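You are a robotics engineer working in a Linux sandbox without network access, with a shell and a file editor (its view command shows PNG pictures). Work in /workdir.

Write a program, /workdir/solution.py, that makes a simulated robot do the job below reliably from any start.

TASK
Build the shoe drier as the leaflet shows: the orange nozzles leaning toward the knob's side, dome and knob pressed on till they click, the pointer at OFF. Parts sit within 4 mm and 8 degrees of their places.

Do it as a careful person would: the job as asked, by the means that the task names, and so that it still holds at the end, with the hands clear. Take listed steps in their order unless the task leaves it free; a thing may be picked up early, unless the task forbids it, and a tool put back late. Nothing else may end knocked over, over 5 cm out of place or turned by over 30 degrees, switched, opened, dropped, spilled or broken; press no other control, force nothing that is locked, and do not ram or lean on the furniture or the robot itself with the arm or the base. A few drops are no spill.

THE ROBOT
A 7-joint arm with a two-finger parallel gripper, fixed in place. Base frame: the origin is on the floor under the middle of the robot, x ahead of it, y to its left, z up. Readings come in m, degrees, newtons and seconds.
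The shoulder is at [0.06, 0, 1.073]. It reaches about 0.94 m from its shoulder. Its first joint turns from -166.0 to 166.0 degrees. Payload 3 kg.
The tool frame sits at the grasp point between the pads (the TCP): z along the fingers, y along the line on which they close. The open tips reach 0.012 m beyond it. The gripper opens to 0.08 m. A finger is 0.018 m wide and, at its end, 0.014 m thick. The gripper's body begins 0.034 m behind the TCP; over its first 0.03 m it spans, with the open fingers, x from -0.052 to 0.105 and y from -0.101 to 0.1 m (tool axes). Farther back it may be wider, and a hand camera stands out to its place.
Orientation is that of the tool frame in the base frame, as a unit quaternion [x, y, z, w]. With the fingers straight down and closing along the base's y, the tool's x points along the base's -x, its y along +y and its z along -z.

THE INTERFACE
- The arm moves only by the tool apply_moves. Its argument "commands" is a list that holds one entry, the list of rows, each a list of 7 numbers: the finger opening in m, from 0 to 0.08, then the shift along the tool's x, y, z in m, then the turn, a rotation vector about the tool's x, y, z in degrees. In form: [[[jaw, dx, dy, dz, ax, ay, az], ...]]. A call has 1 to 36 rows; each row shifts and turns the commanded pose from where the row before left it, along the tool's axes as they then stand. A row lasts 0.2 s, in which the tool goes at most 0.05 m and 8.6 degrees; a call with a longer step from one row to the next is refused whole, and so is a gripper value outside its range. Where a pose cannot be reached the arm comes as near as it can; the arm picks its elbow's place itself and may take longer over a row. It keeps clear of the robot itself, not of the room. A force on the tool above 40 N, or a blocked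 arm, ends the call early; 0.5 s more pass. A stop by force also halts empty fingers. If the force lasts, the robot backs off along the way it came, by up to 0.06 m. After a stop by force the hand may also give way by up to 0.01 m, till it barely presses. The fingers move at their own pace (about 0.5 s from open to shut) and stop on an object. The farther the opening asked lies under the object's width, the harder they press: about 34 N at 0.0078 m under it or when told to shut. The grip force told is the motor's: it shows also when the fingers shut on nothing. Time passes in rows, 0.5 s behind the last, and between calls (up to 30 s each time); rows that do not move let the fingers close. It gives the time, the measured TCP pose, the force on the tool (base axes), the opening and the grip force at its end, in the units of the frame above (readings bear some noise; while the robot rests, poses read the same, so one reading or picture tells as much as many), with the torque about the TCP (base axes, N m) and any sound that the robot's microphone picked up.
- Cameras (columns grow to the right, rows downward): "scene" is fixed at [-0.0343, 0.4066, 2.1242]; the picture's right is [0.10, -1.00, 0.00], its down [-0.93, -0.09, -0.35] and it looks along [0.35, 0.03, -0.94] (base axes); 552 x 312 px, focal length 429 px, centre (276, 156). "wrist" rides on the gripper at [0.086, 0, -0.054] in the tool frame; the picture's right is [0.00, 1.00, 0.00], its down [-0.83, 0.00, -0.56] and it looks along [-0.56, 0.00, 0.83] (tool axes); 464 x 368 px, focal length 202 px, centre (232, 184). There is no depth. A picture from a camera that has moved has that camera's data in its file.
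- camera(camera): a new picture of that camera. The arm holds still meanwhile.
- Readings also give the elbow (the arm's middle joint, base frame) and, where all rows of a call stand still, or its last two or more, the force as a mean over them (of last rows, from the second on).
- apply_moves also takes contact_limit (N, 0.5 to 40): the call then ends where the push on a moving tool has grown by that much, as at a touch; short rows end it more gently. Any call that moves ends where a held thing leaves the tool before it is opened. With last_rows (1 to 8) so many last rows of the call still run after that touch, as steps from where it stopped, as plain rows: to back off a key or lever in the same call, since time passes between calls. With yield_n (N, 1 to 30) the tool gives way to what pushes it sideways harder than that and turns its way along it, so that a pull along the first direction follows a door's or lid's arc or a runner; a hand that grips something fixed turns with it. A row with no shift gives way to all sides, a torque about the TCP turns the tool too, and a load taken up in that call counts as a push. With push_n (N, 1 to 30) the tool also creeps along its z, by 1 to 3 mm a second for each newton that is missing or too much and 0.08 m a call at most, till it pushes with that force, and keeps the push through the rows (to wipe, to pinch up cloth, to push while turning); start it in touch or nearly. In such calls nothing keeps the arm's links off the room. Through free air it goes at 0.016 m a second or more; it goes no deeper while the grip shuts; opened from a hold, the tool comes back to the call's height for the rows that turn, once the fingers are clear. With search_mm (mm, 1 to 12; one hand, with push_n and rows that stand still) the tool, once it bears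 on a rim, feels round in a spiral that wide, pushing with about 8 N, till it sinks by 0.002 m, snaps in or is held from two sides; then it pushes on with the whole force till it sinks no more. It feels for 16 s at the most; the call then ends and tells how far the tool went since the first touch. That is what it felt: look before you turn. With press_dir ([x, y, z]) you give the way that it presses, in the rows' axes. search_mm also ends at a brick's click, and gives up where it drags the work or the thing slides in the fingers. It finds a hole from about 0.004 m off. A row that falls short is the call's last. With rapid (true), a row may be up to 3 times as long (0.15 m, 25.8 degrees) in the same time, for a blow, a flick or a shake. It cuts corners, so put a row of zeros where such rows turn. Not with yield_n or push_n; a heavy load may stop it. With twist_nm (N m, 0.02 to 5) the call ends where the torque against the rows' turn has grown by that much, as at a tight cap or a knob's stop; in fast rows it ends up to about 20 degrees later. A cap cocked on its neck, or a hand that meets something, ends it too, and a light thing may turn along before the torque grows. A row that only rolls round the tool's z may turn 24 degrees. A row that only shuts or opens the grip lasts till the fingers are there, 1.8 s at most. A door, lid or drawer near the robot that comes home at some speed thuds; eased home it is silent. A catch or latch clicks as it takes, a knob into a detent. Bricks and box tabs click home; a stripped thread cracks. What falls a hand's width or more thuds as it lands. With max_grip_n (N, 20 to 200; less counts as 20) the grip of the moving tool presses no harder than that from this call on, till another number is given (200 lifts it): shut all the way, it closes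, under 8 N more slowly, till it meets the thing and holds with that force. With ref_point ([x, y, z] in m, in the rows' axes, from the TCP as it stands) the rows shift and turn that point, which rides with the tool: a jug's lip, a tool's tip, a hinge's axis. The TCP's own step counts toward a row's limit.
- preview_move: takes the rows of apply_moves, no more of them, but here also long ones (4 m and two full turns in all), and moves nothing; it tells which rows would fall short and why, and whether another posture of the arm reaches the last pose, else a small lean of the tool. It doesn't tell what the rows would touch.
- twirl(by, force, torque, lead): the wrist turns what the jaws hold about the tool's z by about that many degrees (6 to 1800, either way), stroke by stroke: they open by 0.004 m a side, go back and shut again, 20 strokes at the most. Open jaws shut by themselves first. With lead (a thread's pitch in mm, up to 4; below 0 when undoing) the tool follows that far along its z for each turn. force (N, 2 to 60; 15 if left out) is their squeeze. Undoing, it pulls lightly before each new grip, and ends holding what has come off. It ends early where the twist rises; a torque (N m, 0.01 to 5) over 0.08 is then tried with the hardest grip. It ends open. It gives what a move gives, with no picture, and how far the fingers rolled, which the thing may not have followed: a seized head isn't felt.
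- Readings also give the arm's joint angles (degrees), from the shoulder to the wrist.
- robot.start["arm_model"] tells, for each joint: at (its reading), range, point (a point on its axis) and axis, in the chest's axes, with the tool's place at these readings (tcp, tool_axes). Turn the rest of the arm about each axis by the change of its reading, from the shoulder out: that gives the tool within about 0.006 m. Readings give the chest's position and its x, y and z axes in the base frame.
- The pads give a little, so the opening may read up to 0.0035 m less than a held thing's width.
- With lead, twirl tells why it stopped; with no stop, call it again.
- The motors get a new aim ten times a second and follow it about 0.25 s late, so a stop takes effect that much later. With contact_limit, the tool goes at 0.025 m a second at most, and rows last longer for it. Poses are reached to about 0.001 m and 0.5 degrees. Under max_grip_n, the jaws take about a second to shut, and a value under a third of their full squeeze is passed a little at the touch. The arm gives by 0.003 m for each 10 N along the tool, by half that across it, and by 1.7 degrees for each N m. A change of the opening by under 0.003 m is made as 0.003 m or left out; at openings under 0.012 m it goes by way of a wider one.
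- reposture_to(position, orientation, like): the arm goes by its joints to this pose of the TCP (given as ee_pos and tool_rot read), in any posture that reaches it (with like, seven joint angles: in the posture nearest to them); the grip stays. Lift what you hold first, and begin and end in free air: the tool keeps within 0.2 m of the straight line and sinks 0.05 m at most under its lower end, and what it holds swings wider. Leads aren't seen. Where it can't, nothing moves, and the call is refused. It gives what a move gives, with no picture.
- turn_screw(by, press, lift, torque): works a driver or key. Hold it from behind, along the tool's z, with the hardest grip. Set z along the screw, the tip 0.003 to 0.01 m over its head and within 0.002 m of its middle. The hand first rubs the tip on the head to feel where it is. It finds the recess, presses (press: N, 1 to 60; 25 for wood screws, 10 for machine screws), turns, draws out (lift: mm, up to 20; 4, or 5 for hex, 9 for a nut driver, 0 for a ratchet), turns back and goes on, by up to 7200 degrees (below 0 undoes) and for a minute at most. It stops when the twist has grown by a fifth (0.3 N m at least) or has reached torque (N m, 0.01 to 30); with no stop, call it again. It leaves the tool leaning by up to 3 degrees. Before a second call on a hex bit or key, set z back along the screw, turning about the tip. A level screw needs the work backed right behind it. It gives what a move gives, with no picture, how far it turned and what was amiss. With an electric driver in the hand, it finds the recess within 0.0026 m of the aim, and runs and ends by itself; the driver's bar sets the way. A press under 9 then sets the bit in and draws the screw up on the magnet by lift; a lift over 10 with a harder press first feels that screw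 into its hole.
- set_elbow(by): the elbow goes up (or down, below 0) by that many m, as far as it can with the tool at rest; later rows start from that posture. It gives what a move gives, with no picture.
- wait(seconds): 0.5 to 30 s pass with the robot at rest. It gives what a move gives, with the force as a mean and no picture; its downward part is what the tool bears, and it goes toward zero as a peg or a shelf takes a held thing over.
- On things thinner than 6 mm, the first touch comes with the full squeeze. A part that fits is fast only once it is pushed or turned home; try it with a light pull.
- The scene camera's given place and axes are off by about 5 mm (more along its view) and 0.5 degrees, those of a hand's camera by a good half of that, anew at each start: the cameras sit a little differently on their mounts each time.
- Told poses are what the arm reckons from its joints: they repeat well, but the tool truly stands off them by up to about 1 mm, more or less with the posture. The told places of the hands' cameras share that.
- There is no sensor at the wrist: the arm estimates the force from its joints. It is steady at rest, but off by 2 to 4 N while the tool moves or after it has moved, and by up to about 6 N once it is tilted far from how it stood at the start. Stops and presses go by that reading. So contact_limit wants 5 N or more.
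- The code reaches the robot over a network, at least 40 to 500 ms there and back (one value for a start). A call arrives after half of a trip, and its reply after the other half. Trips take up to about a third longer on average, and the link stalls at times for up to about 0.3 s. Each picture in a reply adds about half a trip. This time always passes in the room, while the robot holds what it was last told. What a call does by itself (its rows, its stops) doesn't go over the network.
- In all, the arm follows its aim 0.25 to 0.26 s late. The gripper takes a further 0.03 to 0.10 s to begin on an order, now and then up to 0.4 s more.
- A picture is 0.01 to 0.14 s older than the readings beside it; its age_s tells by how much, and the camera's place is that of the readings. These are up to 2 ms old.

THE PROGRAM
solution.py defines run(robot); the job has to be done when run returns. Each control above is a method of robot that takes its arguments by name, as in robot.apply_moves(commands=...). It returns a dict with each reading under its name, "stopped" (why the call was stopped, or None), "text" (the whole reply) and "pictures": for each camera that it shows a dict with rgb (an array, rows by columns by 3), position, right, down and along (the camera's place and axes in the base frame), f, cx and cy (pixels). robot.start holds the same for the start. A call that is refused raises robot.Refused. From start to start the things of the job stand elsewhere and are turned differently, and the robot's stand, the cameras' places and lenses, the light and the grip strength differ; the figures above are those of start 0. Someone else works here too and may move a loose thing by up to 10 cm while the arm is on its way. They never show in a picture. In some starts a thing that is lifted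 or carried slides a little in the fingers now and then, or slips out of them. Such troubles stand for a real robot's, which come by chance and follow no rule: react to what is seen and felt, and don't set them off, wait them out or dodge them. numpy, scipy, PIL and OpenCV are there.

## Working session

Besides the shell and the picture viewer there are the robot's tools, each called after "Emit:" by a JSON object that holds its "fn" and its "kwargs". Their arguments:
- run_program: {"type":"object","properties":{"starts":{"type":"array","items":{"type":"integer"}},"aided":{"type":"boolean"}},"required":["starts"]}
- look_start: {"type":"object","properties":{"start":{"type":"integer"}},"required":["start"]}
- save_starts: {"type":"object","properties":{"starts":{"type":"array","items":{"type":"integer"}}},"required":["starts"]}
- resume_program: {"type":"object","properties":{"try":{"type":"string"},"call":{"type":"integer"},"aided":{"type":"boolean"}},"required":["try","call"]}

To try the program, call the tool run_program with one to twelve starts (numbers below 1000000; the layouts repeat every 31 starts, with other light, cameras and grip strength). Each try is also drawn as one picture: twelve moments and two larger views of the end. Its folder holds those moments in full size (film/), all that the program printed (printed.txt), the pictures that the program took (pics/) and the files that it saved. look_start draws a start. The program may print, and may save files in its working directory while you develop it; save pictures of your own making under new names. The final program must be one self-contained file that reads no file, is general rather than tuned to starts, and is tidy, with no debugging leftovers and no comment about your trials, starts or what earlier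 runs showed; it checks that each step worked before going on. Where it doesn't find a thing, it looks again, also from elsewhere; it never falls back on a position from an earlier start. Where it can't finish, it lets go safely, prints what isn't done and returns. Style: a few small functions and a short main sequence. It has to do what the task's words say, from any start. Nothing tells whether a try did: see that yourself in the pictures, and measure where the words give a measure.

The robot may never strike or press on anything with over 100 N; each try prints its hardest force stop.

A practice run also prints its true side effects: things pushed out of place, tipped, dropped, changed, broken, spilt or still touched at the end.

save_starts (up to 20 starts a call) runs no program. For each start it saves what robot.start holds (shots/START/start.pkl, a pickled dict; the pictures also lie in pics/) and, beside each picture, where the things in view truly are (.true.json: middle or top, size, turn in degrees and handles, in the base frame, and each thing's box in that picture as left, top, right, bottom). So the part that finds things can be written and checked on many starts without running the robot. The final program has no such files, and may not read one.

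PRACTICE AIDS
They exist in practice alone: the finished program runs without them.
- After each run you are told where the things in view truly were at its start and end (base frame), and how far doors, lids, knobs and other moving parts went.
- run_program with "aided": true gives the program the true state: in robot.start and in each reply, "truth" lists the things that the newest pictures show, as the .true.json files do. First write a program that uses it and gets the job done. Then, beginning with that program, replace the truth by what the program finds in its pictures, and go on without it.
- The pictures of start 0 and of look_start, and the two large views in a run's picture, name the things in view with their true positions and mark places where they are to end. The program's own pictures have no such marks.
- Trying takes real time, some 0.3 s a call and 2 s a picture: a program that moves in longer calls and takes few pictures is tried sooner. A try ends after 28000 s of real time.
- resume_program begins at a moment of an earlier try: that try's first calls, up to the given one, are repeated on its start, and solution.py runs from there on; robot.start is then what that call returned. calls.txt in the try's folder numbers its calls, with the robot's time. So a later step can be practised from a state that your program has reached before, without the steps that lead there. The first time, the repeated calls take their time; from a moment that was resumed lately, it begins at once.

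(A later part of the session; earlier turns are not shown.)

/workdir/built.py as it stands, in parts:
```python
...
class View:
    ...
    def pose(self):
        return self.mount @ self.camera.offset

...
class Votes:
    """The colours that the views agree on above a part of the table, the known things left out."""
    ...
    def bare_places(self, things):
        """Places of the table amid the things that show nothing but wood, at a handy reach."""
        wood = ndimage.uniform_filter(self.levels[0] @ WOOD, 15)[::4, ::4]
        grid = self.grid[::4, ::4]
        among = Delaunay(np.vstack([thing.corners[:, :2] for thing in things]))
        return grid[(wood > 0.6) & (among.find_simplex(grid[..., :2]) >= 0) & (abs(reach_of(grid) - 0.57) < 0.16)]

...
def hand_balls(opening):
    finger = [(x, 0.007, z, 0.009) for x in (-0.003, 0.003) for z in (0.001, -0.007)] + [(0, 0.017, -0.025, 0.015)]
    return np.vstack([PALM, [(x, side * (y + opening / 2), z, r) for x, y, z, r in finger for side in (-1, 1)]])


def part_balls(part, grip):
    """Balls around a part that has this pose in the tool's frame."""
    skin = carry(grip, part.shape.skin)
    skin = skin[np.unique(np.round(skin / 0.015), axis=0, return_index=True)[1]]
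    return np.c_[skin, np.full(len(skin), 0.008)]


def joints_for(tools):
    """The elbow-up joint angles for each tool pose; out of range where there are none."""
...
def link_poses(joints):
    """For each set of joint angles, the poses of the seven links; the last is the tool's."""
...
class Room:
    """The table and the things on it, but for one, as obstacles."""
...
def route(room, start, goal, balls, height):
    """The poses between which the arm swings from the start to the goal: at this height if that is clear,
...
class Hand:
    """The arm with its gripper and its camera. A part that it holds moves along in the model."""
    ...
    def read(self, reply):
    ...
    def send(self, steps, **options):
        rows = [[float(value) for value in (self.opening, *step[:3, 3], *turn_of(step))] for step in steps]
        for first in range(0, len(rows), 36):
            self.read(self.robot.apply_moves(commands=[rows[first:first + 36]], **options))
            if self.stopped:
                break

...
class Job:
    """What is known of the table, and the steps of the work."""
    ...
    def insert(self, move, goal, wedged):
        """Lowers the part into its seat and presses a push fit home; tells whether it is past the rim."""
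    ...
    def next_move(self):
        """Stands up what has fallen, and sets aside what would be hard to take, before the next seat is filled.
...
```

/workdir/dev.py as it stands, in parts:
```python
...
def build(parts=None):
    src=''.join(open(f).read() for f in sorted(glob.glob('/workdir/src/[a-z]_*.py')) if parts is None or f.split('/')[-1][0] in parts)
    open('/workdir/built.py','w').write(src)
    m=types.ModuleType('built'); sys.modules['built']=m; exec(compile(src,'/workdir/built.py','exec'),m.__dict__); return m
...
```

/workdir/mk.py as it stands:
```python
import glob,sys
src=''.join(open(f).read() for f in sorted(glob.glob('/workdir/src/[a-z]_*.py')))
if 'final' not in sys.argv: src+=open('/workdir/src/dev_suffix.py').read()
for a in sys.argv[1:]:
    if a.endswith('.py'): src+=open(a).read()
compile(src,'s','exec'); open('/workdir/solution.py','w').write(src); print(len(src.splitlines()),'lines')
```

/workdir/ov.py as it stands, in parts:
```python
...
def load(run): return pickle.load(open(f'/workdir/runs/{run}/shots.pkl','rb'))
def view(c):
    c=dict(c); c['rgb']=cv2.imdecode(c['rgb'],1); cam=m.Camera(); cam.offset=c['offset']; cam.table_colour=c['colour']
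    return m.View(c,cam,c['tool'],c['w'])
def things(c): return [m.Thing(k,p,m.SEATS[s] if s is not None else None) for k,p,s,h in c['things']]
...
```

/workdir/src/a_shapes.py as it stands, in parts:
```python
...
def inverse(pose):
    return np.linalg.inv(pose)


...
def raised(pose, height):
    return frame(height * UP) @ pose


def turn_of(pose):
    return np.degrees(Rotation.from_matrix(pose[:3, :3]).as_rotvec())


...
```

```bash
cd /workdir && sed -n 405,462p runs/017_start12/log.txt | cut -c1-250; echo ......; sed -n 262,342p runs/017_start17/log.txt | cut -c1-250
```

```text
   #242 app t452.5 [316.1, 622.9, 883.2] F[-0.8, 0.3, -0.9] w0.042      
   #243 app t454.2 [316.7, 622.9, 883.3] F[-0.8, 0.7, -2.1] w0.0261      
   #244 app t456.1 [316.9, 622.6, 928.4] F[-1.7, -0.3, 0.1] w0.026      
> mount long duct
 > line_up long duct
   #245 app t459.1 [317.8, 623.7, 1133.4] F[-1.2, 0.1, -1.4] w0.026      
   #246 rep t463.7 [562.3, 507.8, 1132.6] F[0.1, 2.0, -1.2] w0.026    [47.9, 31.8, -3.8, 64.3, 2.0, 84.2, -1.6]  
   #247 app t467.2 [561.9, 508.3, 994.2] F[-1.3, 0.5, -0.6] w0.026      
   #248 shot 58
     fit base d[0.1, -0.1, -0.3] r[0.1, 0.0, -0.0] a0.79
     grip d[-0.8, -0.7, 0.0] r[-0.3, 0.2, -1.1] a0.71 
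   #249 app t469.0 [562.6, 506.6, 967.1] F[-2.0, 0.5, -0.8] w0.026      
   #250 shot 59
     fit base d[-0.3, -0.1, -0.2] r[0.0, -0.0, 0.0] a0.81
     grip d[-0.3, 0.1, 0.0] r[-0.1, 0.1, 1.3] a0.72 
   #251 app t470.4 [562.4, 507.6, 968.1] F[-1.5, 0.0, -0.9] w0.026      
 > insert long duct
   #252 app t472.0 [562.4, 507.6, 961.5] F[-2.6, 3.3, -1.8] w0.026 {'contact_limit': 7}  CL   
  > wriggle 
   #253 app t479.1 [563.3, 508.0, 938.1] F[0.8, -2.2, 9.6] w0.026 {'push_n': 9}     
  = insert True clicked False d[1.3, 1.0, 0.1] r[0.0, -0.2, -0.0]
   #254 app t481.0 [563.2, 508.1, 938.1] F[0.7, -0.3, 0.1] w0.042      
 > sits long duct
   #255 shot 60
     fit base d[0.1, 0.0, -0.3] r[0.0, -0.1, 0.0] a0.81
     fit long duct d[-1.1, -0.8, 21.6] r[-0.0, 0.1, 1.2] a0.77
  = sits False d[-1.1, -0.8, 21.3] r[-0.0, -0.0, 1.2]
   #256 app t483.9 [560.6, 505.2, 953.1] F[-1.2, 2.3, 0.0] w0.042 {'contact_limit': 7}     
   #257 app t485.1 [560.5, 505.4, 953.4] F[-1.3, 2.6, -0.5] w0.0255      
 > insert long duct
   #258 app t486.4 [560.6, 505.4, 953.4] F[-1.2, 3.3, 0.7] w0.0255 {'contact_limit': 7}  CL   
  > wriggle 
   #259 app t493.4 [561.1, 506.0, 953.2] F[-2.6, -1.5, 9.6] w0.0255 {'push_n': 9}     
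  > search 
   #260 app t510.3 [561.0, 506.3, 951.8] F[-2.2, -1.4, 7.4] w0.0255 {'push_n': 9}    chest axes: [[1.0, 0.0, 0.0002], [0.0, 1.0, 0.0003], [-0.0002, -0.0003, 1.0]] 
  = insert False clicked False d[0.8, -0.8, 20.0] r[-0.4, -0.5, -0.0]
   #261 app t513.5 [559.8, 507.5, 972.1] F[-0.5, 1.6, -1.9] w0.025 {'contact_limit': 7}     
 > line_up long duct
   #262 app t515.0 [560.7, 506.9, 987.0] F[-2.3, 2.6, -2.0] w0.025      
   #263 rep t515.8 [561.6, 506.1, 987.0] F[-2.9, 1.1, -1.4] w0.025    [45.5, 33.5, -0.4, 82.9, 0.6, 63.4, -0.5]  
   #264 app t516.9 [561.7, 506.0, 986.9] F[-2.7, 1.1, -0.3] w0.025      
   #265 shot 61
     fit base d[-0.0, -0.0, -0.4] r[-0.0, -0.0, -0.0] a0.78
     grip d[-4.0, -5.4, -10.8] r[-2.1, 1.3, 2.1] a0.64 MULTI
   #266 app t519.5 [562.0, 505.5, 972.5] F[-0.7, -1.6, -1.5] w0.025      
   #267 shot 62
     fit base d[0.2, 0.0, -0.3] r[0.0, -0.0, 0.0] a0.80
     grip d[-1.8, -0.9, 0.0] r[-0.1, 0.6, 0.1] a0.65 
   #268 app t520.9 [562.4, 507.1, 972.3] F[-2.1, -1.5, -1.0] w0.025      
 > insert long duct
   #269 app t522.9 [563.0, 506.6, 957.8] F[-1.3, 0.2, 0.4] w0.025 {'contact_limit': 7}  CL   
  = insert True clicked False d[1.0, 0.7, 15.1] r[0.3, -0.2, 0.0]
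   #270 app t524.4 [563.0, 506.6, 957.9] F[-0.9, 0.7, 0.0] w0.0421      
 > sits long duct
   #271 shot 63
     fit base d[0.1, 0.3, -0.4] r[0.0, -0.1, 0.0] a0.80
     fit long duct d[-0.8, -0.6, -0.1] r[0.0, 0.1, -0.9] a0.75
  = sits True d[-0.9, -0.7, -0.4] r[0.0, 0.0, -0.9]
......
> mount long duct
 > line_up long duct
   #151 app t240.6 [43.2, 618.8, 992.9] F[0.8, 0.8, -0.8] w0.026      
   #152 rep t243.6 [371.6, 583.6, 993.2] F[-0.1, 1.0, -0.6] w0.026    [61.3, 23.8, 0.8, 97.4, -0.6, 58.9, 20.2]  
   #153 app t244.6 [371.7, 583.6, 991.8] F[0.0, 1.1, -0.6] w0.026      
   #154 shot 36
     fit base d[-0.6, -0.1, -0.1] r[0.0, 0.0, 0.1] a0.80
     grip d[-2.3, -0.6, 0.3] r[0.2, 0.1, -2.3] a0.76 
   #155 app t246.2 [372.6, 584.6, 967.2] F[0.4, 1.2, -0.7] w0.026      
   #156 shot 37
     fit base d[0.3, 0.3, -0.4] r[0.0, -0.0, -0.0] a0.83
     grip d[-0.0, -0.3, -0.2] r[-0.0, -0.1, -0.7] a0.77 
   #157 app t247.4 [373.4, 585.7, 966.7] F[0.4, 0.9, -0.6] w0.026      
 > insert long duct
   #158 app t248.9 [373.4, 585.9, 961.5] F[0.6, 0.1, 1.3] w0.026 {'contact_limit': 7}  CL   
  > wriggle 
   #159 app t255.9 [373.9, 586.2, 961.5] F[-0.7, -0.1, 8.4] w0.026 {'push_n': 9}     
  > search 
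   #160 app t272.7 [370.5, 586.2, 957.7] F[1.2, 1.3, 8.0] w0.026 {'push_n': 9}    chest axes: [[1.0, 0.0, 0.0001], [0.0, 1.0, 0.0001], [-0.0001, -0.0001, 1.0]] 
  = insert False clicked False d[-1.1, 0.4, 20.5] r[-0.2, -0.6, 0.7]
   #161 app t275.9 [369.7, 586.6, 977.9] F[1.2, 1.3, -0.7] w0.026 {'contact_limit': 7}     
 > line_up long duct
   #162 app t277.1 [369.7, 586.8, 993.0] F[0.2, 1.1, -1.4] w0.026      
   #163 rep t277.9 [373.0, 585.6, 992.4] F[0.6, 1.2, -0.2] w0.026    [59.5, 24.5, 2.9, 96.4, -2.1, 59.6, 17.8]  
   #164 app t278.9 [373.0, 585.5, 992.4] F[0.7, 1.2, -0.1] w0.026      
   #165 shot 38
     fit base d[-0.2, -0.1, -0.3] r[-0.0, 0.0, 0.0] a0.82
     grip d[0.7, -1.9, 0.5] r[-0.8, -0.4, 1.3] a0.73 
   #166 app t280.5 [373.5, 584.8, 966.6] F[0.7, 0.4, 0.0] w0.026      
   #167 shot 39
     fit base d[0.4, 0.2, -0.1] r[0.1, -0.1, -0.0] a0.84
     grip d[0.3, -0.3, 0.3] r[-0.1, -0.0, 1.4] a0.76 
   #168 app t281.7 [373.5, 584.8, 966.5] F[0.8, 0.4, 0.2] w0.026      
 > insert long duct
   #169 app t284.8 [373.3, 584.8, 936.5] F[0.1, -1.0, 1.2] w0.026 {'contact_limit': 7}  CL   
  = insert True clicked False d[-0.6, -0.6, -0.2] r[-0.1, 0.2, -0.3]
   #170 app t286.6 [373.3, 585.2, 936.5] F[-0.3, 0.2, -0.2] w0.042      
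 > sits long duct
   #171 shot 40
     fit base d[0.1, -0.3, -0.4] r[0.1, -0.1, -0.0] a0.83
     fit long duct d[-0.9, -0.7, 21.2] r[-0.2, 0.2, 1.0] a0.74
  = sits False d[-1.0, -0.7, 20.9] r[-0.1, 0.1, 1.0]
   #172 app t289.2 [372.9, 584.7, 957.2] F[-0.4, 0.8, -0.4] w0.042 {'contact_limit': 7}     
   #173 app t290.4 [373.0, 584.7, 957.0] F[-0.6, 0.9, -0.3] w0.0254      
 > insert long duct
   #174 app t291.6 [373.1, 584.8, 957.0] F[-0.7, 0.8, 0.1] w0.0254 {'contact_limit': 7}  CL   
  > wriggle 
   #175 app t298.6 [373.8, 585.1, 957.0] F[-0.3, -0.3, 9.5] w0.0254 {'push_n': 9}     
  > search 
   #176 app t315.3 [374.3, 585.9, 955.5] F[-0.4, 0.0, 7.4] w0.0254 {'push_n': 9}    chest axes: [[1.0, 0.0, 0.0001], [0.0, 1.0, 0.0002], [-0.0001, -0.0002, 1.0]] 
  = insert False clicked False d[0.4, -0.4, 19.5] r[-0.4, 0.2, 0.7]
   #177 app t318.5 [374.5, 585.8, 975.5] F[-0.1, 1.0, -1.4] w0.0254 {'contact_limit': 7}     
 > line_up long duct
   #178 app t319.7 [374.6, 585.6, 991.2] F[0.7, 1.0, -2.2] w0.0254      
   #179 rep t320.6 [373.6, 585.3, 991.1] F[0.5, 1.4, -1.2] w0.0254    [60.2, 24.1, 1.8, 97.5, -0.2, 58.0, 19.5]  
   #180 app t321.5 [374.0, 584.7, 991.2] F[0.7, 1.6, -1.1] w0.0254      
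   #181 shot 41
     fit base d[-0.1, 0.3, -0.2] r[-0.0, -0.0, 0.0] a0.82
     grip d[-5.1, -3.7, -3.2] r[-1.5, 2.2, -1.9] a0.68 MULTI
   #182 app t324.1 [373.6, 585.9, 978.7] F[0.4, -3.0, 16.4] w0.0254      
   #183 shot 42
     fit base d[-0.4, -0.3, -0.1] r[0.0, -0.1, -0.0] a0.83
     grip d[-3.0, -2.6, -0.2] r[-1.0, 0.9, -0.1] a0.70 MULTI
   #184 app t326.2 [374.5, 586.2, 978.5] F[0.7, -3.9, 29.9] w0.0254      
   #185 shot 43
     fit base d[0.4, 0.2, -0.2] r[0.0, -0.1, -0.0] a0.83
     grip d[0.3, -2.2, -14.2] r[-0.7, -0.2, 0.7] a0.78 MULTI
   #186 app t328.4 [374.0, 585.9, 978.3] F[1.5, -1.8, 21.2] w0.0254      
   #187 shot 44
     fit base d[0.1, -0.0, -0.3] r[0.0, -0.1, 0.0] a0.84
     grip d[1.7, 1.6, -0.3] r[0.4, -0.6, 1.4] a0.79 
   #188 app t329.7 [373.5, 584.9, 977.8] F[1.6, -1.2, 13.2] w0.0254      
 > insert long duct
   #189 app t330.8 [372.4, 584.7, 977.8] F[0.7, 0.1, 1.3] w0.0254 {'contact_limit': 7}  CL   
  > wriggle 
   #190 app t337.8 [373.2, 584.5, 954.0] F[1.9, 0.6, 9.9] w0.0254 {'push_n': 9}     
  = insert True clicked False d[-3.6, -3.1, 0.1] r[-0.8, 1.0, -0.2]
   #191 app t339.6 [373.1, 584.5, 953.9] F[1.8, 0.5, -0.1] w0.0423      
 > sits long duct
   #192 shot 45
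     fit base d[-0.4, -0.1, -0.4] r[0.1, -0.0, -0.0] a0.84
```

```bash
cd /workdir && sed -n 205,232p runs/017_start12/log.txt | cut -c1-200; echo ....; sed -n 260,284p runs/017_start29/log.txt | cut -c1-200; echo ....; sed -n 594,622p runs/017_start29/log.txt | cut -c1-700
```

```text
   #120 app t214.6 [477.5, 591.9, 940.3] F[-1.5, 0.5, -1.4] w0.0595      
   #121 rep t219.9 [578.5, 708.5, 940.1] F[-1.5, -0.1, 0.2] w0.0595    [51.7, 58.5, 3.3, 58.8, -3.4, 29.9, -180.0]  
   #122 app t223.3 [578.3, 708.6, 808.8] F[-1.1, 2.2, 0.2] w0.0595      
 > inspect collar
   #123 shot 29
     settle collar a0.76 d[-0.1, 0.2, 0.1] r[-0.0, 0.0, -3.1]
  = approach True strain 11.1 lean 33 w 0.0500
> take collar
   #124 app t225.1 [578.2, 709.6, 797.4] F[-1.9, 0.2, -0.6] w0.0595      
   #125 app t227.1 [578.3, 709.2, 762.5] F[-3.1, 2.2, 0.8] w0.0595 {'contact_limit': 8}     
 > inspect collar
   #126 shot 30
     settle collar a0.65 d[0.0, -0.0, -0.4] r[-0.0, 0.0, 0.6]
   #127 app t228.5 [578.5, 709.3, 764.1] F[-3.7, 2.4, 0.4] w0.0595      
   #128 app t229.9 [578.5, 709.2, 763.9] F[-3.8, 2.4, 0.3] w0.0496      
   #129 app t231.7 [578.6, 708.2, 808.5] F[-2.2, 2.4, 0.7] w0.0496      
> set_down collar
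   #130 app t234.3 [578.0, 709.1, 948.9] F[-2.4, 0.5, -1.4] w0.0496      
   REFUSED reposture_to it found no way there; nothing moved
> back_off 
   #132 app t237.3 [578.1, 708.6, 979.3] F[-2.1, 0.0, -0.3] w0.0496 {'contact_limit': 7}     
 > set_down collar
   #133 rep t238.2 [578.1, 708.7, 979.4] F[-2.4, -0.2, -0.2] w0.0496    [53.3, 55.2, 1.0, 58.8, -2.3, 32.8, -177.2]  
   #134 app t242.2 [577.9, 709.5, 809.6] F[-1.7, -0.2, 0.4] w0.0496      
   #135 shot 31
     grip d[-0.6, 0.6, -0.9] r[-0.5, 0.4, 0.2] a0.62 
   #136 app t244.0 [579.4, 708.5, 784.4] F[-1.3, 2.1, -0.8] w0.0496      
   #137 app t246.7 [579.4, 709.1, 763.7] F[-0.9, 1.1, 1.8] w0.0496 {'contact_limit': 7}  CL   
....
 > inspect long duct
   #151 shot 35
  TRUTH foam insoles box [0.419, 1.083, 0.795] -37.0 tilt 0 d9.000 
     settle long duct a0.71 d[-0.2, 1.6, 0.5] r[0.0, -0.0, 0.4]
  = approach True strain 16.6 lean 48 w 0.0360
> take long duct
   #152 app t246.8 [453.3, 830.9, 917.3] F[0.4, -0.8, -2.0] w0.0526      
   #153 app t248.8 [453.7, 831.0, 883.9] F[0.2, -1.4, -1.2] w0.0526 {'contact_limit': 8}     
 > inspect long duct
   #154 shot 36
     settle long duct a0.68 d[0.4, 0.3, 0.2] r[0.0, -0.0, 0.5]
   #155 app t249.8 [453.8, 832.0, 882.6] F[0.1, -1.3, -1.6] w0.0526      
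   #156 app t251.0 [453.6, 832.0, 882.5] F[0.1, -1.2, -1.4] w0.0263      
   #157 app t252.7 [453.7, 832.3, 928.0] F[0.8, -1.3, -3.6] w0.0263      
> set_down long duct
   #158 app t253.8 [449.4, 823.0, 928.5] F[0.7, -0.7, -3.1] w0.0263      
   REFUSED reposture_to it found no way there; nothing moved
> back_off 
   #160 app t256.6 [449.2, 823.4, 957.6] F[-0.1, -0.6, -3.5] w0.0263 {'contact_limit': 7}     
 > set_down long duct
   #161 rep t257.6 [454.0, 832.5, 957.2] F[-0.7, -1.7, -3.0] w0.0262    [64.0, 68.4, 1.7, 45.7, 5.5, 18.0, -188.7]  
   #162 app t259.0 [453.5, 831.7, 927.9] F[1.3, -3.0, -0.9] w0.0262      
   #163 shot 37
     grip d[-0.4, -0.2, -0.2] r[0.3, 0.1, -28.4] a0.29 MULTI
   #164 app t261.2 [453.9, 832.4, 902.7] F[0.6, -0.4, -2.0] w0.0262      
....
     fit long duct d[0.1, 0.1, -0.0] r[0.1, 0.1, 3.6] a0.68
  = survey base [456.7, 475.8, 740.0] y-38.9 t0.0; plug [389.0, 463.6, 795.0] y-38.9 t0.0; collar [431.4, 540.0, 795.0] y-38.9 t0.0; collar [524.8, 464.6, 795.0] y-38.9 t0.0; dome [389.0, 463.6, 795.0] y-38.9 t0.0; knob [459.1, 407.1, 797.0] y-38.9 t0.0; shoe nozzle [431.4, 540.0, 933.4] y-38.9 t0.0; long duct [524.8, 464.6, 795.0] y-38.9 t0.0; long duct [431.4, 540.0, 795.0] y-38.9 t0.0; leaflet [692.5, 712.3, 741.6] y-42.4 t0.0; shoe nozzle [645.0, 104.6, 758.2] y89.2 t89.0; glove nozzle [607.7, 203.4, 740.1] y164.4 t0.0; glove nozzle [552.2, 96.2, 740.2] y-11.9 t0.0; short duct [765.8, 384.3, 740.4] y-14.8 t0.0; short duct [769.2, 262.6, 740.4] y91.9 t0.0 | cam [-1.9, -2.1, 5.2] [ 0.27  0
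> next_move 
> approach shoe nozzle
   #349 rep t623.7 [576.3, 277.1, 1063.9] F[-0.9, 0.1, -0.4] w0.0447    [21.3, 10.2, -0.2, 107.1, 26.0, 70.9, 75.7]  
   #350 rep t626.0 [633.8, 61.9, 1080.4] F[0.1, -1.1, -1.2] w0.0447    [-6.2, 8.6, -1.8, 112.5, 52.0, 75.9, 61.4]  
   #351 app t632.7 [636.9, 59.2, 803.6] F[0.4, 0.6, -1.0] w0.0657      
 > inspect shoe nozzle
   #352 shot 81
     settle shoe nozzle a0.72 d[1.1, 0.8, 0.6] r[-0.0, 0.0, -1.5]
  = approach True strain 19.9 lean 50 w 0.0495 FALLEN
> take shoe nozzle
   #353 app t634.1 [633.7, 62.0, 792.4] F[0.2, -0.9, -1.0] w0.0657      
   #354 app t636.1 [634.3, 61.5, 757.5] F[-0.6, -1.4, -0.6] w0.0657 {'contact_limit': 8}     
 > inspect shoe nozzle
   #355 shot 82
     settle shoe nozzle a0.65 d[-0.1, 0.4, 0.4] r[-0.0, 0.0, 0.0]
   #356 app t637.2 [634.4, 62.6, 758.0] F[0.1, -1.5, -0.9] w0.0657      
   #357 app t639.0 [634.3, 62.6, 758.0] F[0.4, -1.6, -0.7] w0.0417      
   #358 app t640.8 [634.9, 62.8, 803.0] F[-1.1, -0.6, -2.3] w0.0417      
> set_down shoe nozzle
   #359 app t642.3 [634.3, 62.7, 867.9] F[0.0, -1.4, -4.5] w0.0417      
   #360 rep t645.2 [584.5, 174.3, 883.2] F[0.5, -2.0, -2.1] w0.0417    [9.2, 16.6, 1.8, 132.4, 90.2, 41.0, -51.1]  
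   #361 rep t648.2 [458.8, 208.4, 868.2] F[1.4, -0.5, -1.5] w0.0419  thud, thud, thud, thud  [24.2, 5.3, 3.9, 148.7, 119.8, 21.5, -144.9]  
   #362 app t649.8 [459.8, 208.3, 828.9] F[0.4, -0.7, -2.3] w0.0419      
   #363 shot 83
  TRUTH long air duct [0.082, 0.209, 0.059] 87.0 tilt 90 d0.839 
  TRUTH shoe nozzle [0.465, 0.203, 0.825] 49.0 tilt 33 d0.208 held
  TRUTH glove nozzle [-0.855, 1.171, 0.011] -93.0 tilt 94 d1.912 
```

```bash
cd /workdir && awk 'NR>262 && /> set_down collar/{p=1} p{print; n++} n>7{exit}' runs/017_start12/log.txt | cut -c1-200; awk 'NR>300 && /> set_down long/{p=1} p{print; n++} n>7{exit}' runs/017_start29/log.txt | cut -c1-200; grep -h "fit base" runs/017*/log.txt | grep -o "a0\.[0-9]" | sort | uniq -c; python - <<'E'
import glob,re,collections
d=collections.defaultdict(list)
for f in glob.glob('/workdir/runs/017*/log.txt'):
    ctx=''
    for l in open(f):
        s=l.strip()
        if s.startswith('>'): ctx=s.split()[1]; k=0
        m=re.match(r'fit (\w+ ?\w*) d.* a(0\.\d\d)',s)
        if m:
            k+=1; d[(ctx,m[1].strip(),k==1 and ctx=='line_up')].append(float(m[2]))
for k,v in sorted(d.items()): v=sorted(v); print(k,len(v),v[:6],v[len(v)//2],v[-1])
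E
```

```text
> set_down collar
   #180 app t354.3 [578.5, 709.6, 867.5] F[-2.0, 1.7, -1.0] w0.0496      
   #181 rep t356.7 [623.0, 487.5, 867.8] F[-2.1, 0.2, -1.0] w0.0496    [42.7, 41.6, -0.9, 93.6, -32.8, 28.9, -118.5]  
   #182 rep t358.9 [546.8, 240.4, 868.9] F[-1.1, 0.9, -0.8] w0.0496    [29.6, 16.7, 0.1, 132.0, -64.8, 32.2, -59.8]  
   #183 app t361.0 [547.1, 241.6, 806.9] F[-2.2, 1.4, -0.5] w0.0496      
   #184 shot 44
     grip d[-0.5, 0.3, 0.1] r[0.1, 0.2, 0.2] a0.67 
   #185 app t362.7 [547.8, 239.8, 782.6] F[-2.3, 1.3, 0.5] w0.0496      
> set_down long duct
   #209 app t363.1 [454.7, 830.4, 1068.3] F[0.8, -1.1, -3.1] w0.026      
   #210 rep t365.4 [522.2, 671.9, 1022.0] F[-0.5, -0.1, -1.6] w0.026    [54.2, 45.3, 1.6, 62.7, 0.5, 55.8, -122.0]  
   #211 rep t367.6 [510.1, 467.6, 1018.6] F[-0.4, 0.9, -0.4] w0.026    [44.9, 30.9, 1.3, 80.0, 0.2, 85.0, -61.1]  
   #212 rep t369.8 [428.7, 272.5, 1068.5] F[-1.4, 0.8, -1.4] w0.026    [35.9, 16.5, 0.6, 97.4, 0.0, 114.1, 0.0]  
   #213 app t373.1 [429.6, 271.5, 928.3] F[-2.8, 1.1, -0.3] w0.026      
   #214 shot 50
     grip d[-0.5, -0.2, 0.0] r[0.1, 0.0, 0.2] a0.69 
      1 a0.3
      4 a0.4
      2 a0.5
      4 a0.6
     44 a0.7
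    127 a0.8
      2 a0.9
('line_up', 'base', False) 64 [0.44, 0.55, 0.63, 0.66, 0.69, 0.7] 0.83 0.88
('line_up', 'base', True) 60 [0.67, 0.7, 0.7, 0.71, 0.72, 0.72] 0.82 0.88
('line_up', 'long duct', False) 9 [0.28, 0.64, 0.65, 0.67, 0.74, 0.75] 0.74 0.79
('line_up', 'short duct', False) 6 [0.63, 0.64, 0.64, 0.65, 0.71, 0.72] 0.65 0.72
('sits', 'base', False) 60 [0.37, 0.41, 0.41, 0.48, 0.53, 0.71] 0.82 0.91
('sits', 'collar', False) 10 [0.54, 0.58, 0.59, 0.61, 0.62, 0.63] 0.63 0.73
('sits', 'dome', False) 5 [0.45, 0.51, 0.65, 0.7, 0.77] 0.65 0.77
('sits', 'glove nozzle', False) 8 [0.31, 0.39, 0.54, 0.55, 0.64, 0.69] 0.64 0.7
('sits', 'knob', False) 6 [0.61, 0.64, 0.66, 0.71, 0.72, 0.75] 0.71 0.75
('sits', 'long duct', False) 12 [0.64, 0.65, 0.66, 0.7, 0.73, 0.74] 0.74 0.8
('sits', 'plug', False) 5 [0.6, 0.6, 0.64, 0.69, 0.75] 0.64 0.75
('sits', 'shoe nozzle', False) 7 [0.64, 0.68, 0.68, 0.71, 0.72, 0.74] 0.71 0.74
('sits', 'short duct', False) 6 [0.59, 0.68, 0.69, 0.7, 0.71, 0.72] 0.7 0.72
('survey', 'collar', False) 34 [0.58, 0.59, 0.59, 0.6, 0.6, 0.6] 0.63 0.73
('survey', 'dome', False) 18 [0.66, 0.67, 0.68, 0.69, 0.69, 0.69] 0.71 0.76
('survey', 'glove nozzle', False) 6 [0.68, 0.7, 0.7, 0.71, 0.75, 0.77] 0.71 0.77
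('survey', 'knob', False) 18 [0.76, 0.77, 0.77, 0.77, 0.77, 0.78] 0.79 0.84
('survey', 'long duct', False) 27 [0.19, 0.2, 0.67, 0.68, 0.68, 0.69] 0.76 0.82
('survey', 'shoe nozzle', False) 11 [0.62, 0.62, 0.62, 0.64, 0.67, 0.67] 0.67 0.8
('survey', 'short duct', False) 4 [0.63, 0.68, 0.68, 0.69] 0.68 0.69
```

View /workdir/runs/017_start29/film.png

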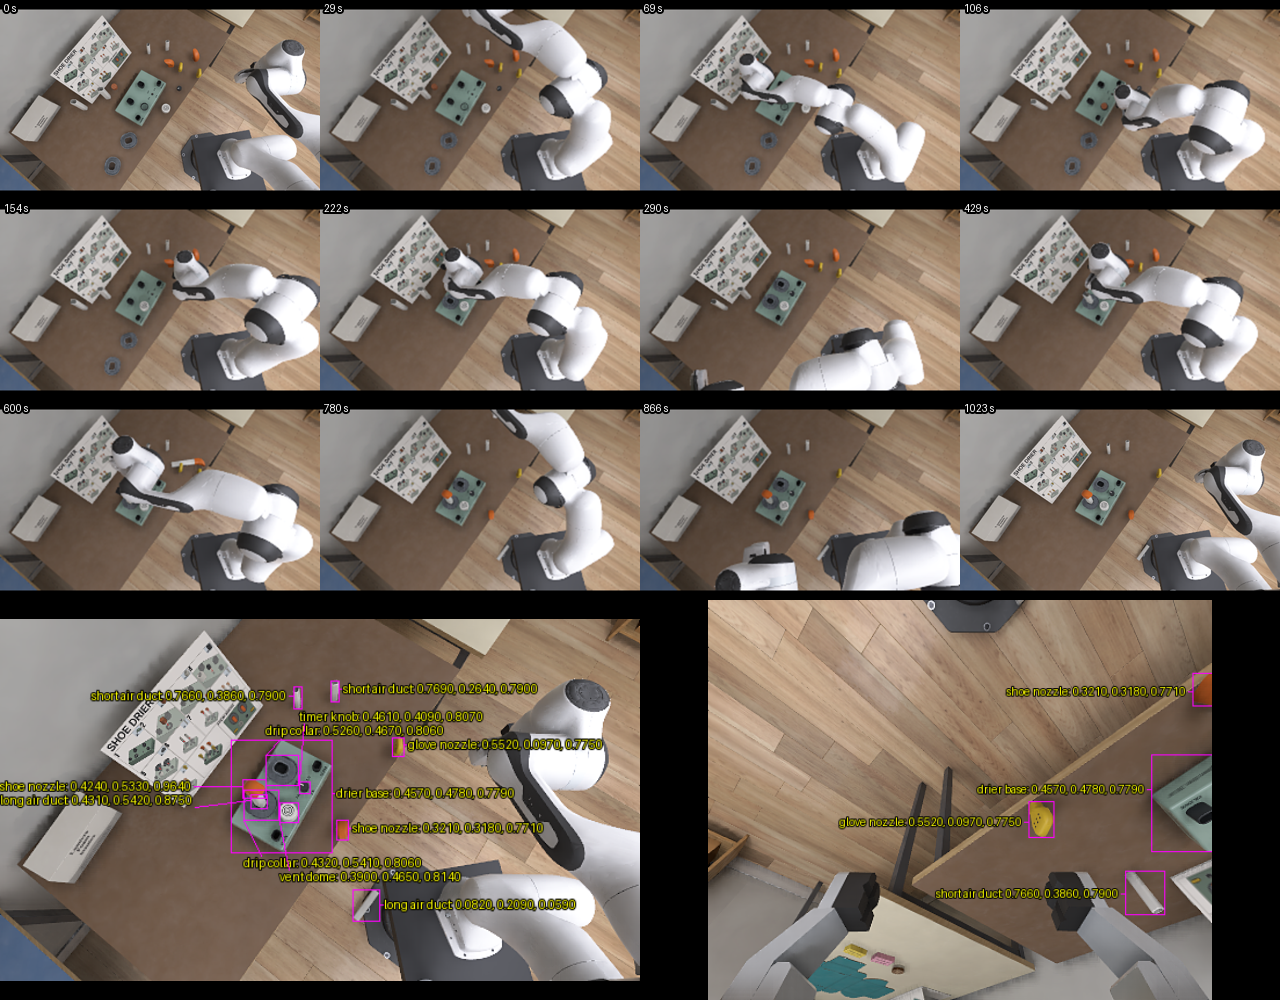

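```bash
cd /workdir && export OMP_NUM_THREADS=1 OPENBLAS_NUM_THREADS=1 && cat > t_a.py <<'E'
from ov import *
np.set_printoptions(precision=1,suppress=True,linewidth=150)
for run,k in (('017_start12',28),('017_start29',34)):
    S=load(run); T0=things(S[9]); V=[view(c) for c in S[:9]]
    for v in V: v.camera.offset=S[9]['offset']; v.camera.table_colour=S[9]['colour']
    bare=m.Votes(V,T0[0].middle,.7,T0[:2]).bare_places(T0)
    T=things(S[k+1]); job=m.Job.__new__(m.Job); job.things=T; job.bare=bare; job.clearings=0; job.looked_ahead=False
    mv=job.next_move(); p=mv.part; print(p.kind,mv.strain,mv.goal[:3,3]*1000)
    start=m.raised(p.pose@mv.take,.045); grip=m.inverse(mv.take); p.pose=m.raised(p.pose,.045)
    goal=m.raised(mv.goal@mv.leave,.045)
    first,last=m.route(m.Room(T,p),start,goal,np.vstack([m.hand_balls(mv.width),m.part_balls(p,grip)]),start[2,3])
    q=m.joints_for(np.array([first,last])); print(first[:3,3]*1000,last[:3,3]*1000); way=np.linspace(*q,2+int(abs(q[1]-q[0])[:6].max()/40)); print(way)
    print(m.link_poses(way)[6][:,:3,3]*1000)
    print([(t[:3,3].round(4).tolist(),m.Rotation.from_matrix(t[:3,:3]).as_quat().round(4).tolist(),j.round(1).tolist()) for t,j in zip(m.link_poses(way)[6],way)][1])
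E
python t_a.py
```

```text
collar 11.0788147803975 [163.6 721.7 740. ]
[578.3 708.7 947.9] [163.6 721.7 947.9]
[[  53.8   57.7    0.    58.9    1.3   30.4 -182.1]
 [  67.8   43.9    0.    81.1   22.3   26.9  -34.5]
 [  81.7   30.     0.   103.2   43.4   23.4  113.2]]
[[578.3 708.7 947.9]
 [363.7 758.  951.6]
 [163.6 721.7 947.9]]
([0.3637, 0.758, 0.9516], [-0.6489, 0.7112, 0.1901, 0.1926], [67.8, 43.9, 0.0, 81.1, 22.3, 26.9, -34.5])
long duct 16.57562557197578 [ 76.9 640.1 740. ]
[453.6 830.  927.9] [ 76.9 640.1 928. ]
[[  64.9   70.9    0.    45.5    7.9   15.8 -189.5]
 [  71.3   49.8    0.    75.2   32.2   39.4  -67.6]
 [  77.6   28.8    0.   104.9   56.5   63.    54.3]]
[[453.6 830.  927.9]
 [285.8 770.7 893.2]
 [ 76.9 640.1 928. ]]
([0.2858, 0.7707, 0.8932], [0.8251, -0.5108, -0.2074, -0.1236], [71.3, 49.8, 0.0, 75.2, 32.2, 39.4, -67.6])
```

```bash
cd /workdir && cat > x1.py <<'E'

def run(robot):
    h = Hand(robot); h.opening = 0
    print(h.joints)
    end = np.array([81.7, 30, 0, 103.2, 43.4, 23.4, 113.2])
    way = link_poses(np.linspace(h.joints, end, 60))[6]
    steps = inverse(np.array([h.pose, *way[1:-1]])) @ way[1:]
    rows = [[0.0, *map(float, s[:3,3]), *map(float, turn_of(s))] for s in steps]
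    print(robot.preview_move(commands=[rows[:36]])['text'][:900])
    for frac in (0.5, 0.4, 0.3, 0.2):
        q = np.array(h.joints) + frac * (end - h.joints); t = link_poses(q[None])[6][0]
        try:
            r = robot.reposture_to(position=t[:3,3].tolist(), like=q.tolist(), orientation=Rotation.from_matrix(t[:3,:3]).as_quat().tolist())
            print(frac, 'ok', q.round(1), r['joint angles']); h.read(r); break
        except robot.Refused as e: print(frac, e)
    way = link_poses(np.linspace(h.joints, end, 49))[6]
    steps = list(inverse(np.array([h.pose, *way[1:-1]])) @ way[1:])
    for k in range(0, 48, 8):
        h.send(steps[k:k+8]); print(np.round(np.linspace(q, end, 49)[k+8],1), h.joints, h.stopped, np.round((h.pose[:3,3]-way[k+8][:3,3])*1000,1))
E
python mk.py final x1.py
```

```text
1401 lines
```

Emit:
{"fn": "resume_program", "kwargs": {"try": "017_start12", "call": 130}}

```text
start 12: the program ran to its end; ended at 251 s after 10 calls; force stops 0; side effects: gd dish0 is still touched; picture: runs/018_start12/film.png
truly, at the start (base frame, m): drier base middle [0.496, 0.525, 0.779], turned -44.0 degrees; cedar plug middle [0.359, 0.44, 0.755], turned 148.0 degrees; drip collar middle [0.579, 0.708, 0.751], turned 22.0 degrees; long air duct middle [0.317, 0.622, 0.82], turned 141.0 degrees; shoe nozzle middle [0.699, 0.363, 0.771], turned 60.0 degrees; short air duct middle [0.71, 0.479, 0.79], turned -80.0 degrees; glove nozzle middle [0.677, 0.261, 0.775], turned -139.0 degrees; drip collar middle [0.207, 0.773, 0.751], turned -80.0 degrees; long air duct middle [0.336, 0.688, 0.82], turned -170.0 degrees; shoe nozzle middle [0.743, 0.159, 0.771], turned -100.0 degrees; short air duct middle [0.772, 0.28, 0.79],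 turned -49.0 degrees; glove nozzle middle [0.653, 0.126, 0.775], turned 180.0 degrees; vent dome middle [0.184, 0.622, 0.758], turned 52.0 degrees; timer knob middle [0.468, 0.326, 0.75], turned -150.0 degrees
truly, at the end (base frame, m): drier base middle [0.496, 0.525, 0.779], turned -45.0 degrees; drip collar middle [0.164, 0.723, 0.937], turned 81.0 degrees; long air duct middle [0.317, 0.622, 0.82], turned 141.0 degrees; shoe nozzle middle [0.699, 0.363, 0.771], turned 60.0 degrees; short air duct middle [0.71, 0.479, 0.79], turned -80.0 degrees; glove nozzle middle [0.677, 0.261, 0.775], turned -139.0 degrees; drip collar middle [0.477, 0.592, 0.806], turned 136.0 degrees; long air duct middle [0.336, 0.688, 0.82], turned -170.0 degrees; shoe nozzle middle [0.743, 0.159, 0.771], turned -100.0 degrees; short air duct middle [0.772, 0.28, 0.79], turned -49.0 degrees; glove nozzle middle [0.653, 0.126, 0.775], turned 180.0 degrees; vent dome middle [0.427, 0.52, 0.814], turned 158.0 degrees; timer knob middle [0.491, 0.456, 0.807], turned -46.0 degrees
[52.4, 57.6, 2.5, 59.0, -4.4, 30.2, -176.1]
every row is in reach
0.5 it found no way there; nothing moved
0.4 it found no way there; nothing moved
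0.3 ok [ 61.2  49.3   1.8  72.3   9.9  28.2 -89.3] [60.4, 49.2, 2.8, 72.6, 8.6, 27.8, -88.9]
[ 64.6  46.1   1.5  77.4  15.5  27.4 -55.6] [66.3, 46.2, -0.7, 77.0, 17.8, 28.1, -56.8] None [-0.3  0.8 -0.1]
[ 68.   42.9   1.2  82.6  21.1  26.6 -21.8] [72.2, 43.1, -4.2, 81.7, 26.6, 28.3, -24.6] None [0.  0.9 1.1]
[71.4 39.7  0.9 87.7 26.7 25.8 11.9] [78.1, 40.1, -7.3, 86.7, 34.8, 28.1, 7.6] None [-0.2  0.9  1. ]
[74.9 36.4  0.6 92.9 32.2 25.  45.7] [85.3, 37.4, -12.0, 91.4, 43.9, 28.8, 39.4] None [-0.   1.1  1.2]
[78.3 33.2  0.3 98.  37.8 24.2 79.4] [91.2, 34.6, -14.9, 96.3, 49.8, 28.9, 73.5] None [0.3 1.4 0.3]
[ 81.7  30.    0.  103.2  43.4  23.4 113.2] [98.1, 31.8, -19.1, 101.2, 57.2, 29.6, 106.4] None [-0.2  1.8  1.8]
```

```bash
cd /workdir && cat > x1.py <<'E'

def run(robot):
    def go(q):
        q = np.array(q, float); t = link_poses(q[None])[6][0]
        try:
            r = robot.reposture_to(position=t[:3,3].tolist(), like=q.tolist(), orientation=Rotation.from_matrix(t[:3,:3]).as_quat().tolist())
            return abs(np.array(r['joint angles']) - q).max() < 6
        except robot.Refused as e: return False
    for q5 in (0, 50, -50):
        out = []
        for q7 in range(-195, 111, 20):
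            go([22, -5, 0, 75, q5, 45, q7]); low = 45
            for q6 in (36, 31, 27, 23, 19, 15):
                if not go([22, -5, 0, 75, q5, q6, q7]): break
                low = q6
            go([22, -5, 0, 75, q5, 45, q7])
            out.append(f'{q7}:{low}')
        print(q5, ' '.join(out))
E
python mk.py final x1.py; python - <<'E'
import sys; sys.path.insert(0,'/workdir')
from dev import *
m=build('abcd'); print([m.link_poses(np.array([[22,-5,0,75,0,q,0.]]))[6][0][:3,3].round(3) for q in (15,45)])
E
```

```text
1400 lines
[array([0.603, 0.219, 1.71 ]), array([0.627, 0.229, 1.596])]
```

Emit:
{"fn": "run_program", "kwargs": {"starts": [12], "aided": true}}

```text
start 12: the program ran to its end; ended at 339 s after 293 calls; force stops 0; side effects: none; picture: runs/019_start12/film.png
truly, at the start (base frame, m): drier base middle [0.496, 0.525, 0.779], turned -44.0 degrees; cedar plug middle [0.359, 0.44, 0.755], turned 148.0 degrees; drip collar middle [0.579, 0.708, 0.751], turned 22.0 degrees; long air duct middle [0.317, 0.622, 0.82], turned 141.0 degrees; shoe nozzle middle [0.699, 0.363, 0.771], turned 60.0 degrees; short air duct middle [0.71, 0.479, 0.79], turned -80.0 degrees; glove nozzle middle [0.677, 0.261, 0.775], turned -139.0 degrees; drip collar middle [0.207, 0.773, 0.751], turned -80.0 degrees; long air duct middle [0.336, 0.688, 0.82], turned -170.0 degrees; shoe nozzle middle [0.743, 0.159, 0.771], turned -100.0 degrees; short air duct middle [0.772, 0.28, 0.79], turned -49.0 degrees; glove nozzle middle [0.653, 0.126, 0.775], turned 180.0 degrees; vent dome middle [0.184, 0.622, 0.758], turned 52.0 degrees; timer knob middle [0.468, 0.326, 0.75], turned -150.0 degrees
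truly, at the end (base frame, m): drier base middle [0.496, 0.525, 0.779], turned -44.0 degrees; cedar plug middle [0.359, 0.44, 0.755], turned 148.0 degrees; drip collar middle [0.579, 0.708, 0.751], turned 22.0 degrees; long air duct middle [0.317, 0.622, 0.82], turned 141.0 degrees; shoe nozzle middle [0.699, 0.363, 0.771], turned 60.0 degrees; short air duct middle [0.71, 0.479, 0.79], turned -80.0 degrees; glove nozzle middle [0.677, 0.261, 0.775], turned -139.0 degrees; drip collar middle [0.207, 0.773, 0.751], turned -80.0 degrees; long air duct middle [0.336, 0.688, 0.82], turned -170.0 degrees; shoe nozzle middle [0.743, 0.159, 0.771], turned -100.0 degrees; short air duct middle [0.772, 0.28, 0.79], turned -49.0 degrees; glove nozzle middle [0.653, 0.126, 0.775], turned 180.0 degrees; vent dome middle [0.184, 0.622, 0.758], turned 52.0 degrees; timer knob middle [0.468, 0.326, 0.75], turned -150.0 degrees
0 -195:15 -175:15 -155:15 -135:15 -115:15 -95:15 -75:15 -55:15 -35:45 -15:45 5:45 25:45 45:45 65:15 85:15 105:15
50 -195:45 -175:45 -155:45 -135:15 -115:15 -95:15 -75:15 -55:15 -35:15 -15:15 5:15 25:15 45:15 65:15 85:23 105:45
-50 -195:15 -175:15 -155:15 -135:45 -115:45 -95:45 -75:45 -55:45 -35:45 -15:45 5:45 25:15 45:15 65:15 85:15 105:45
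```

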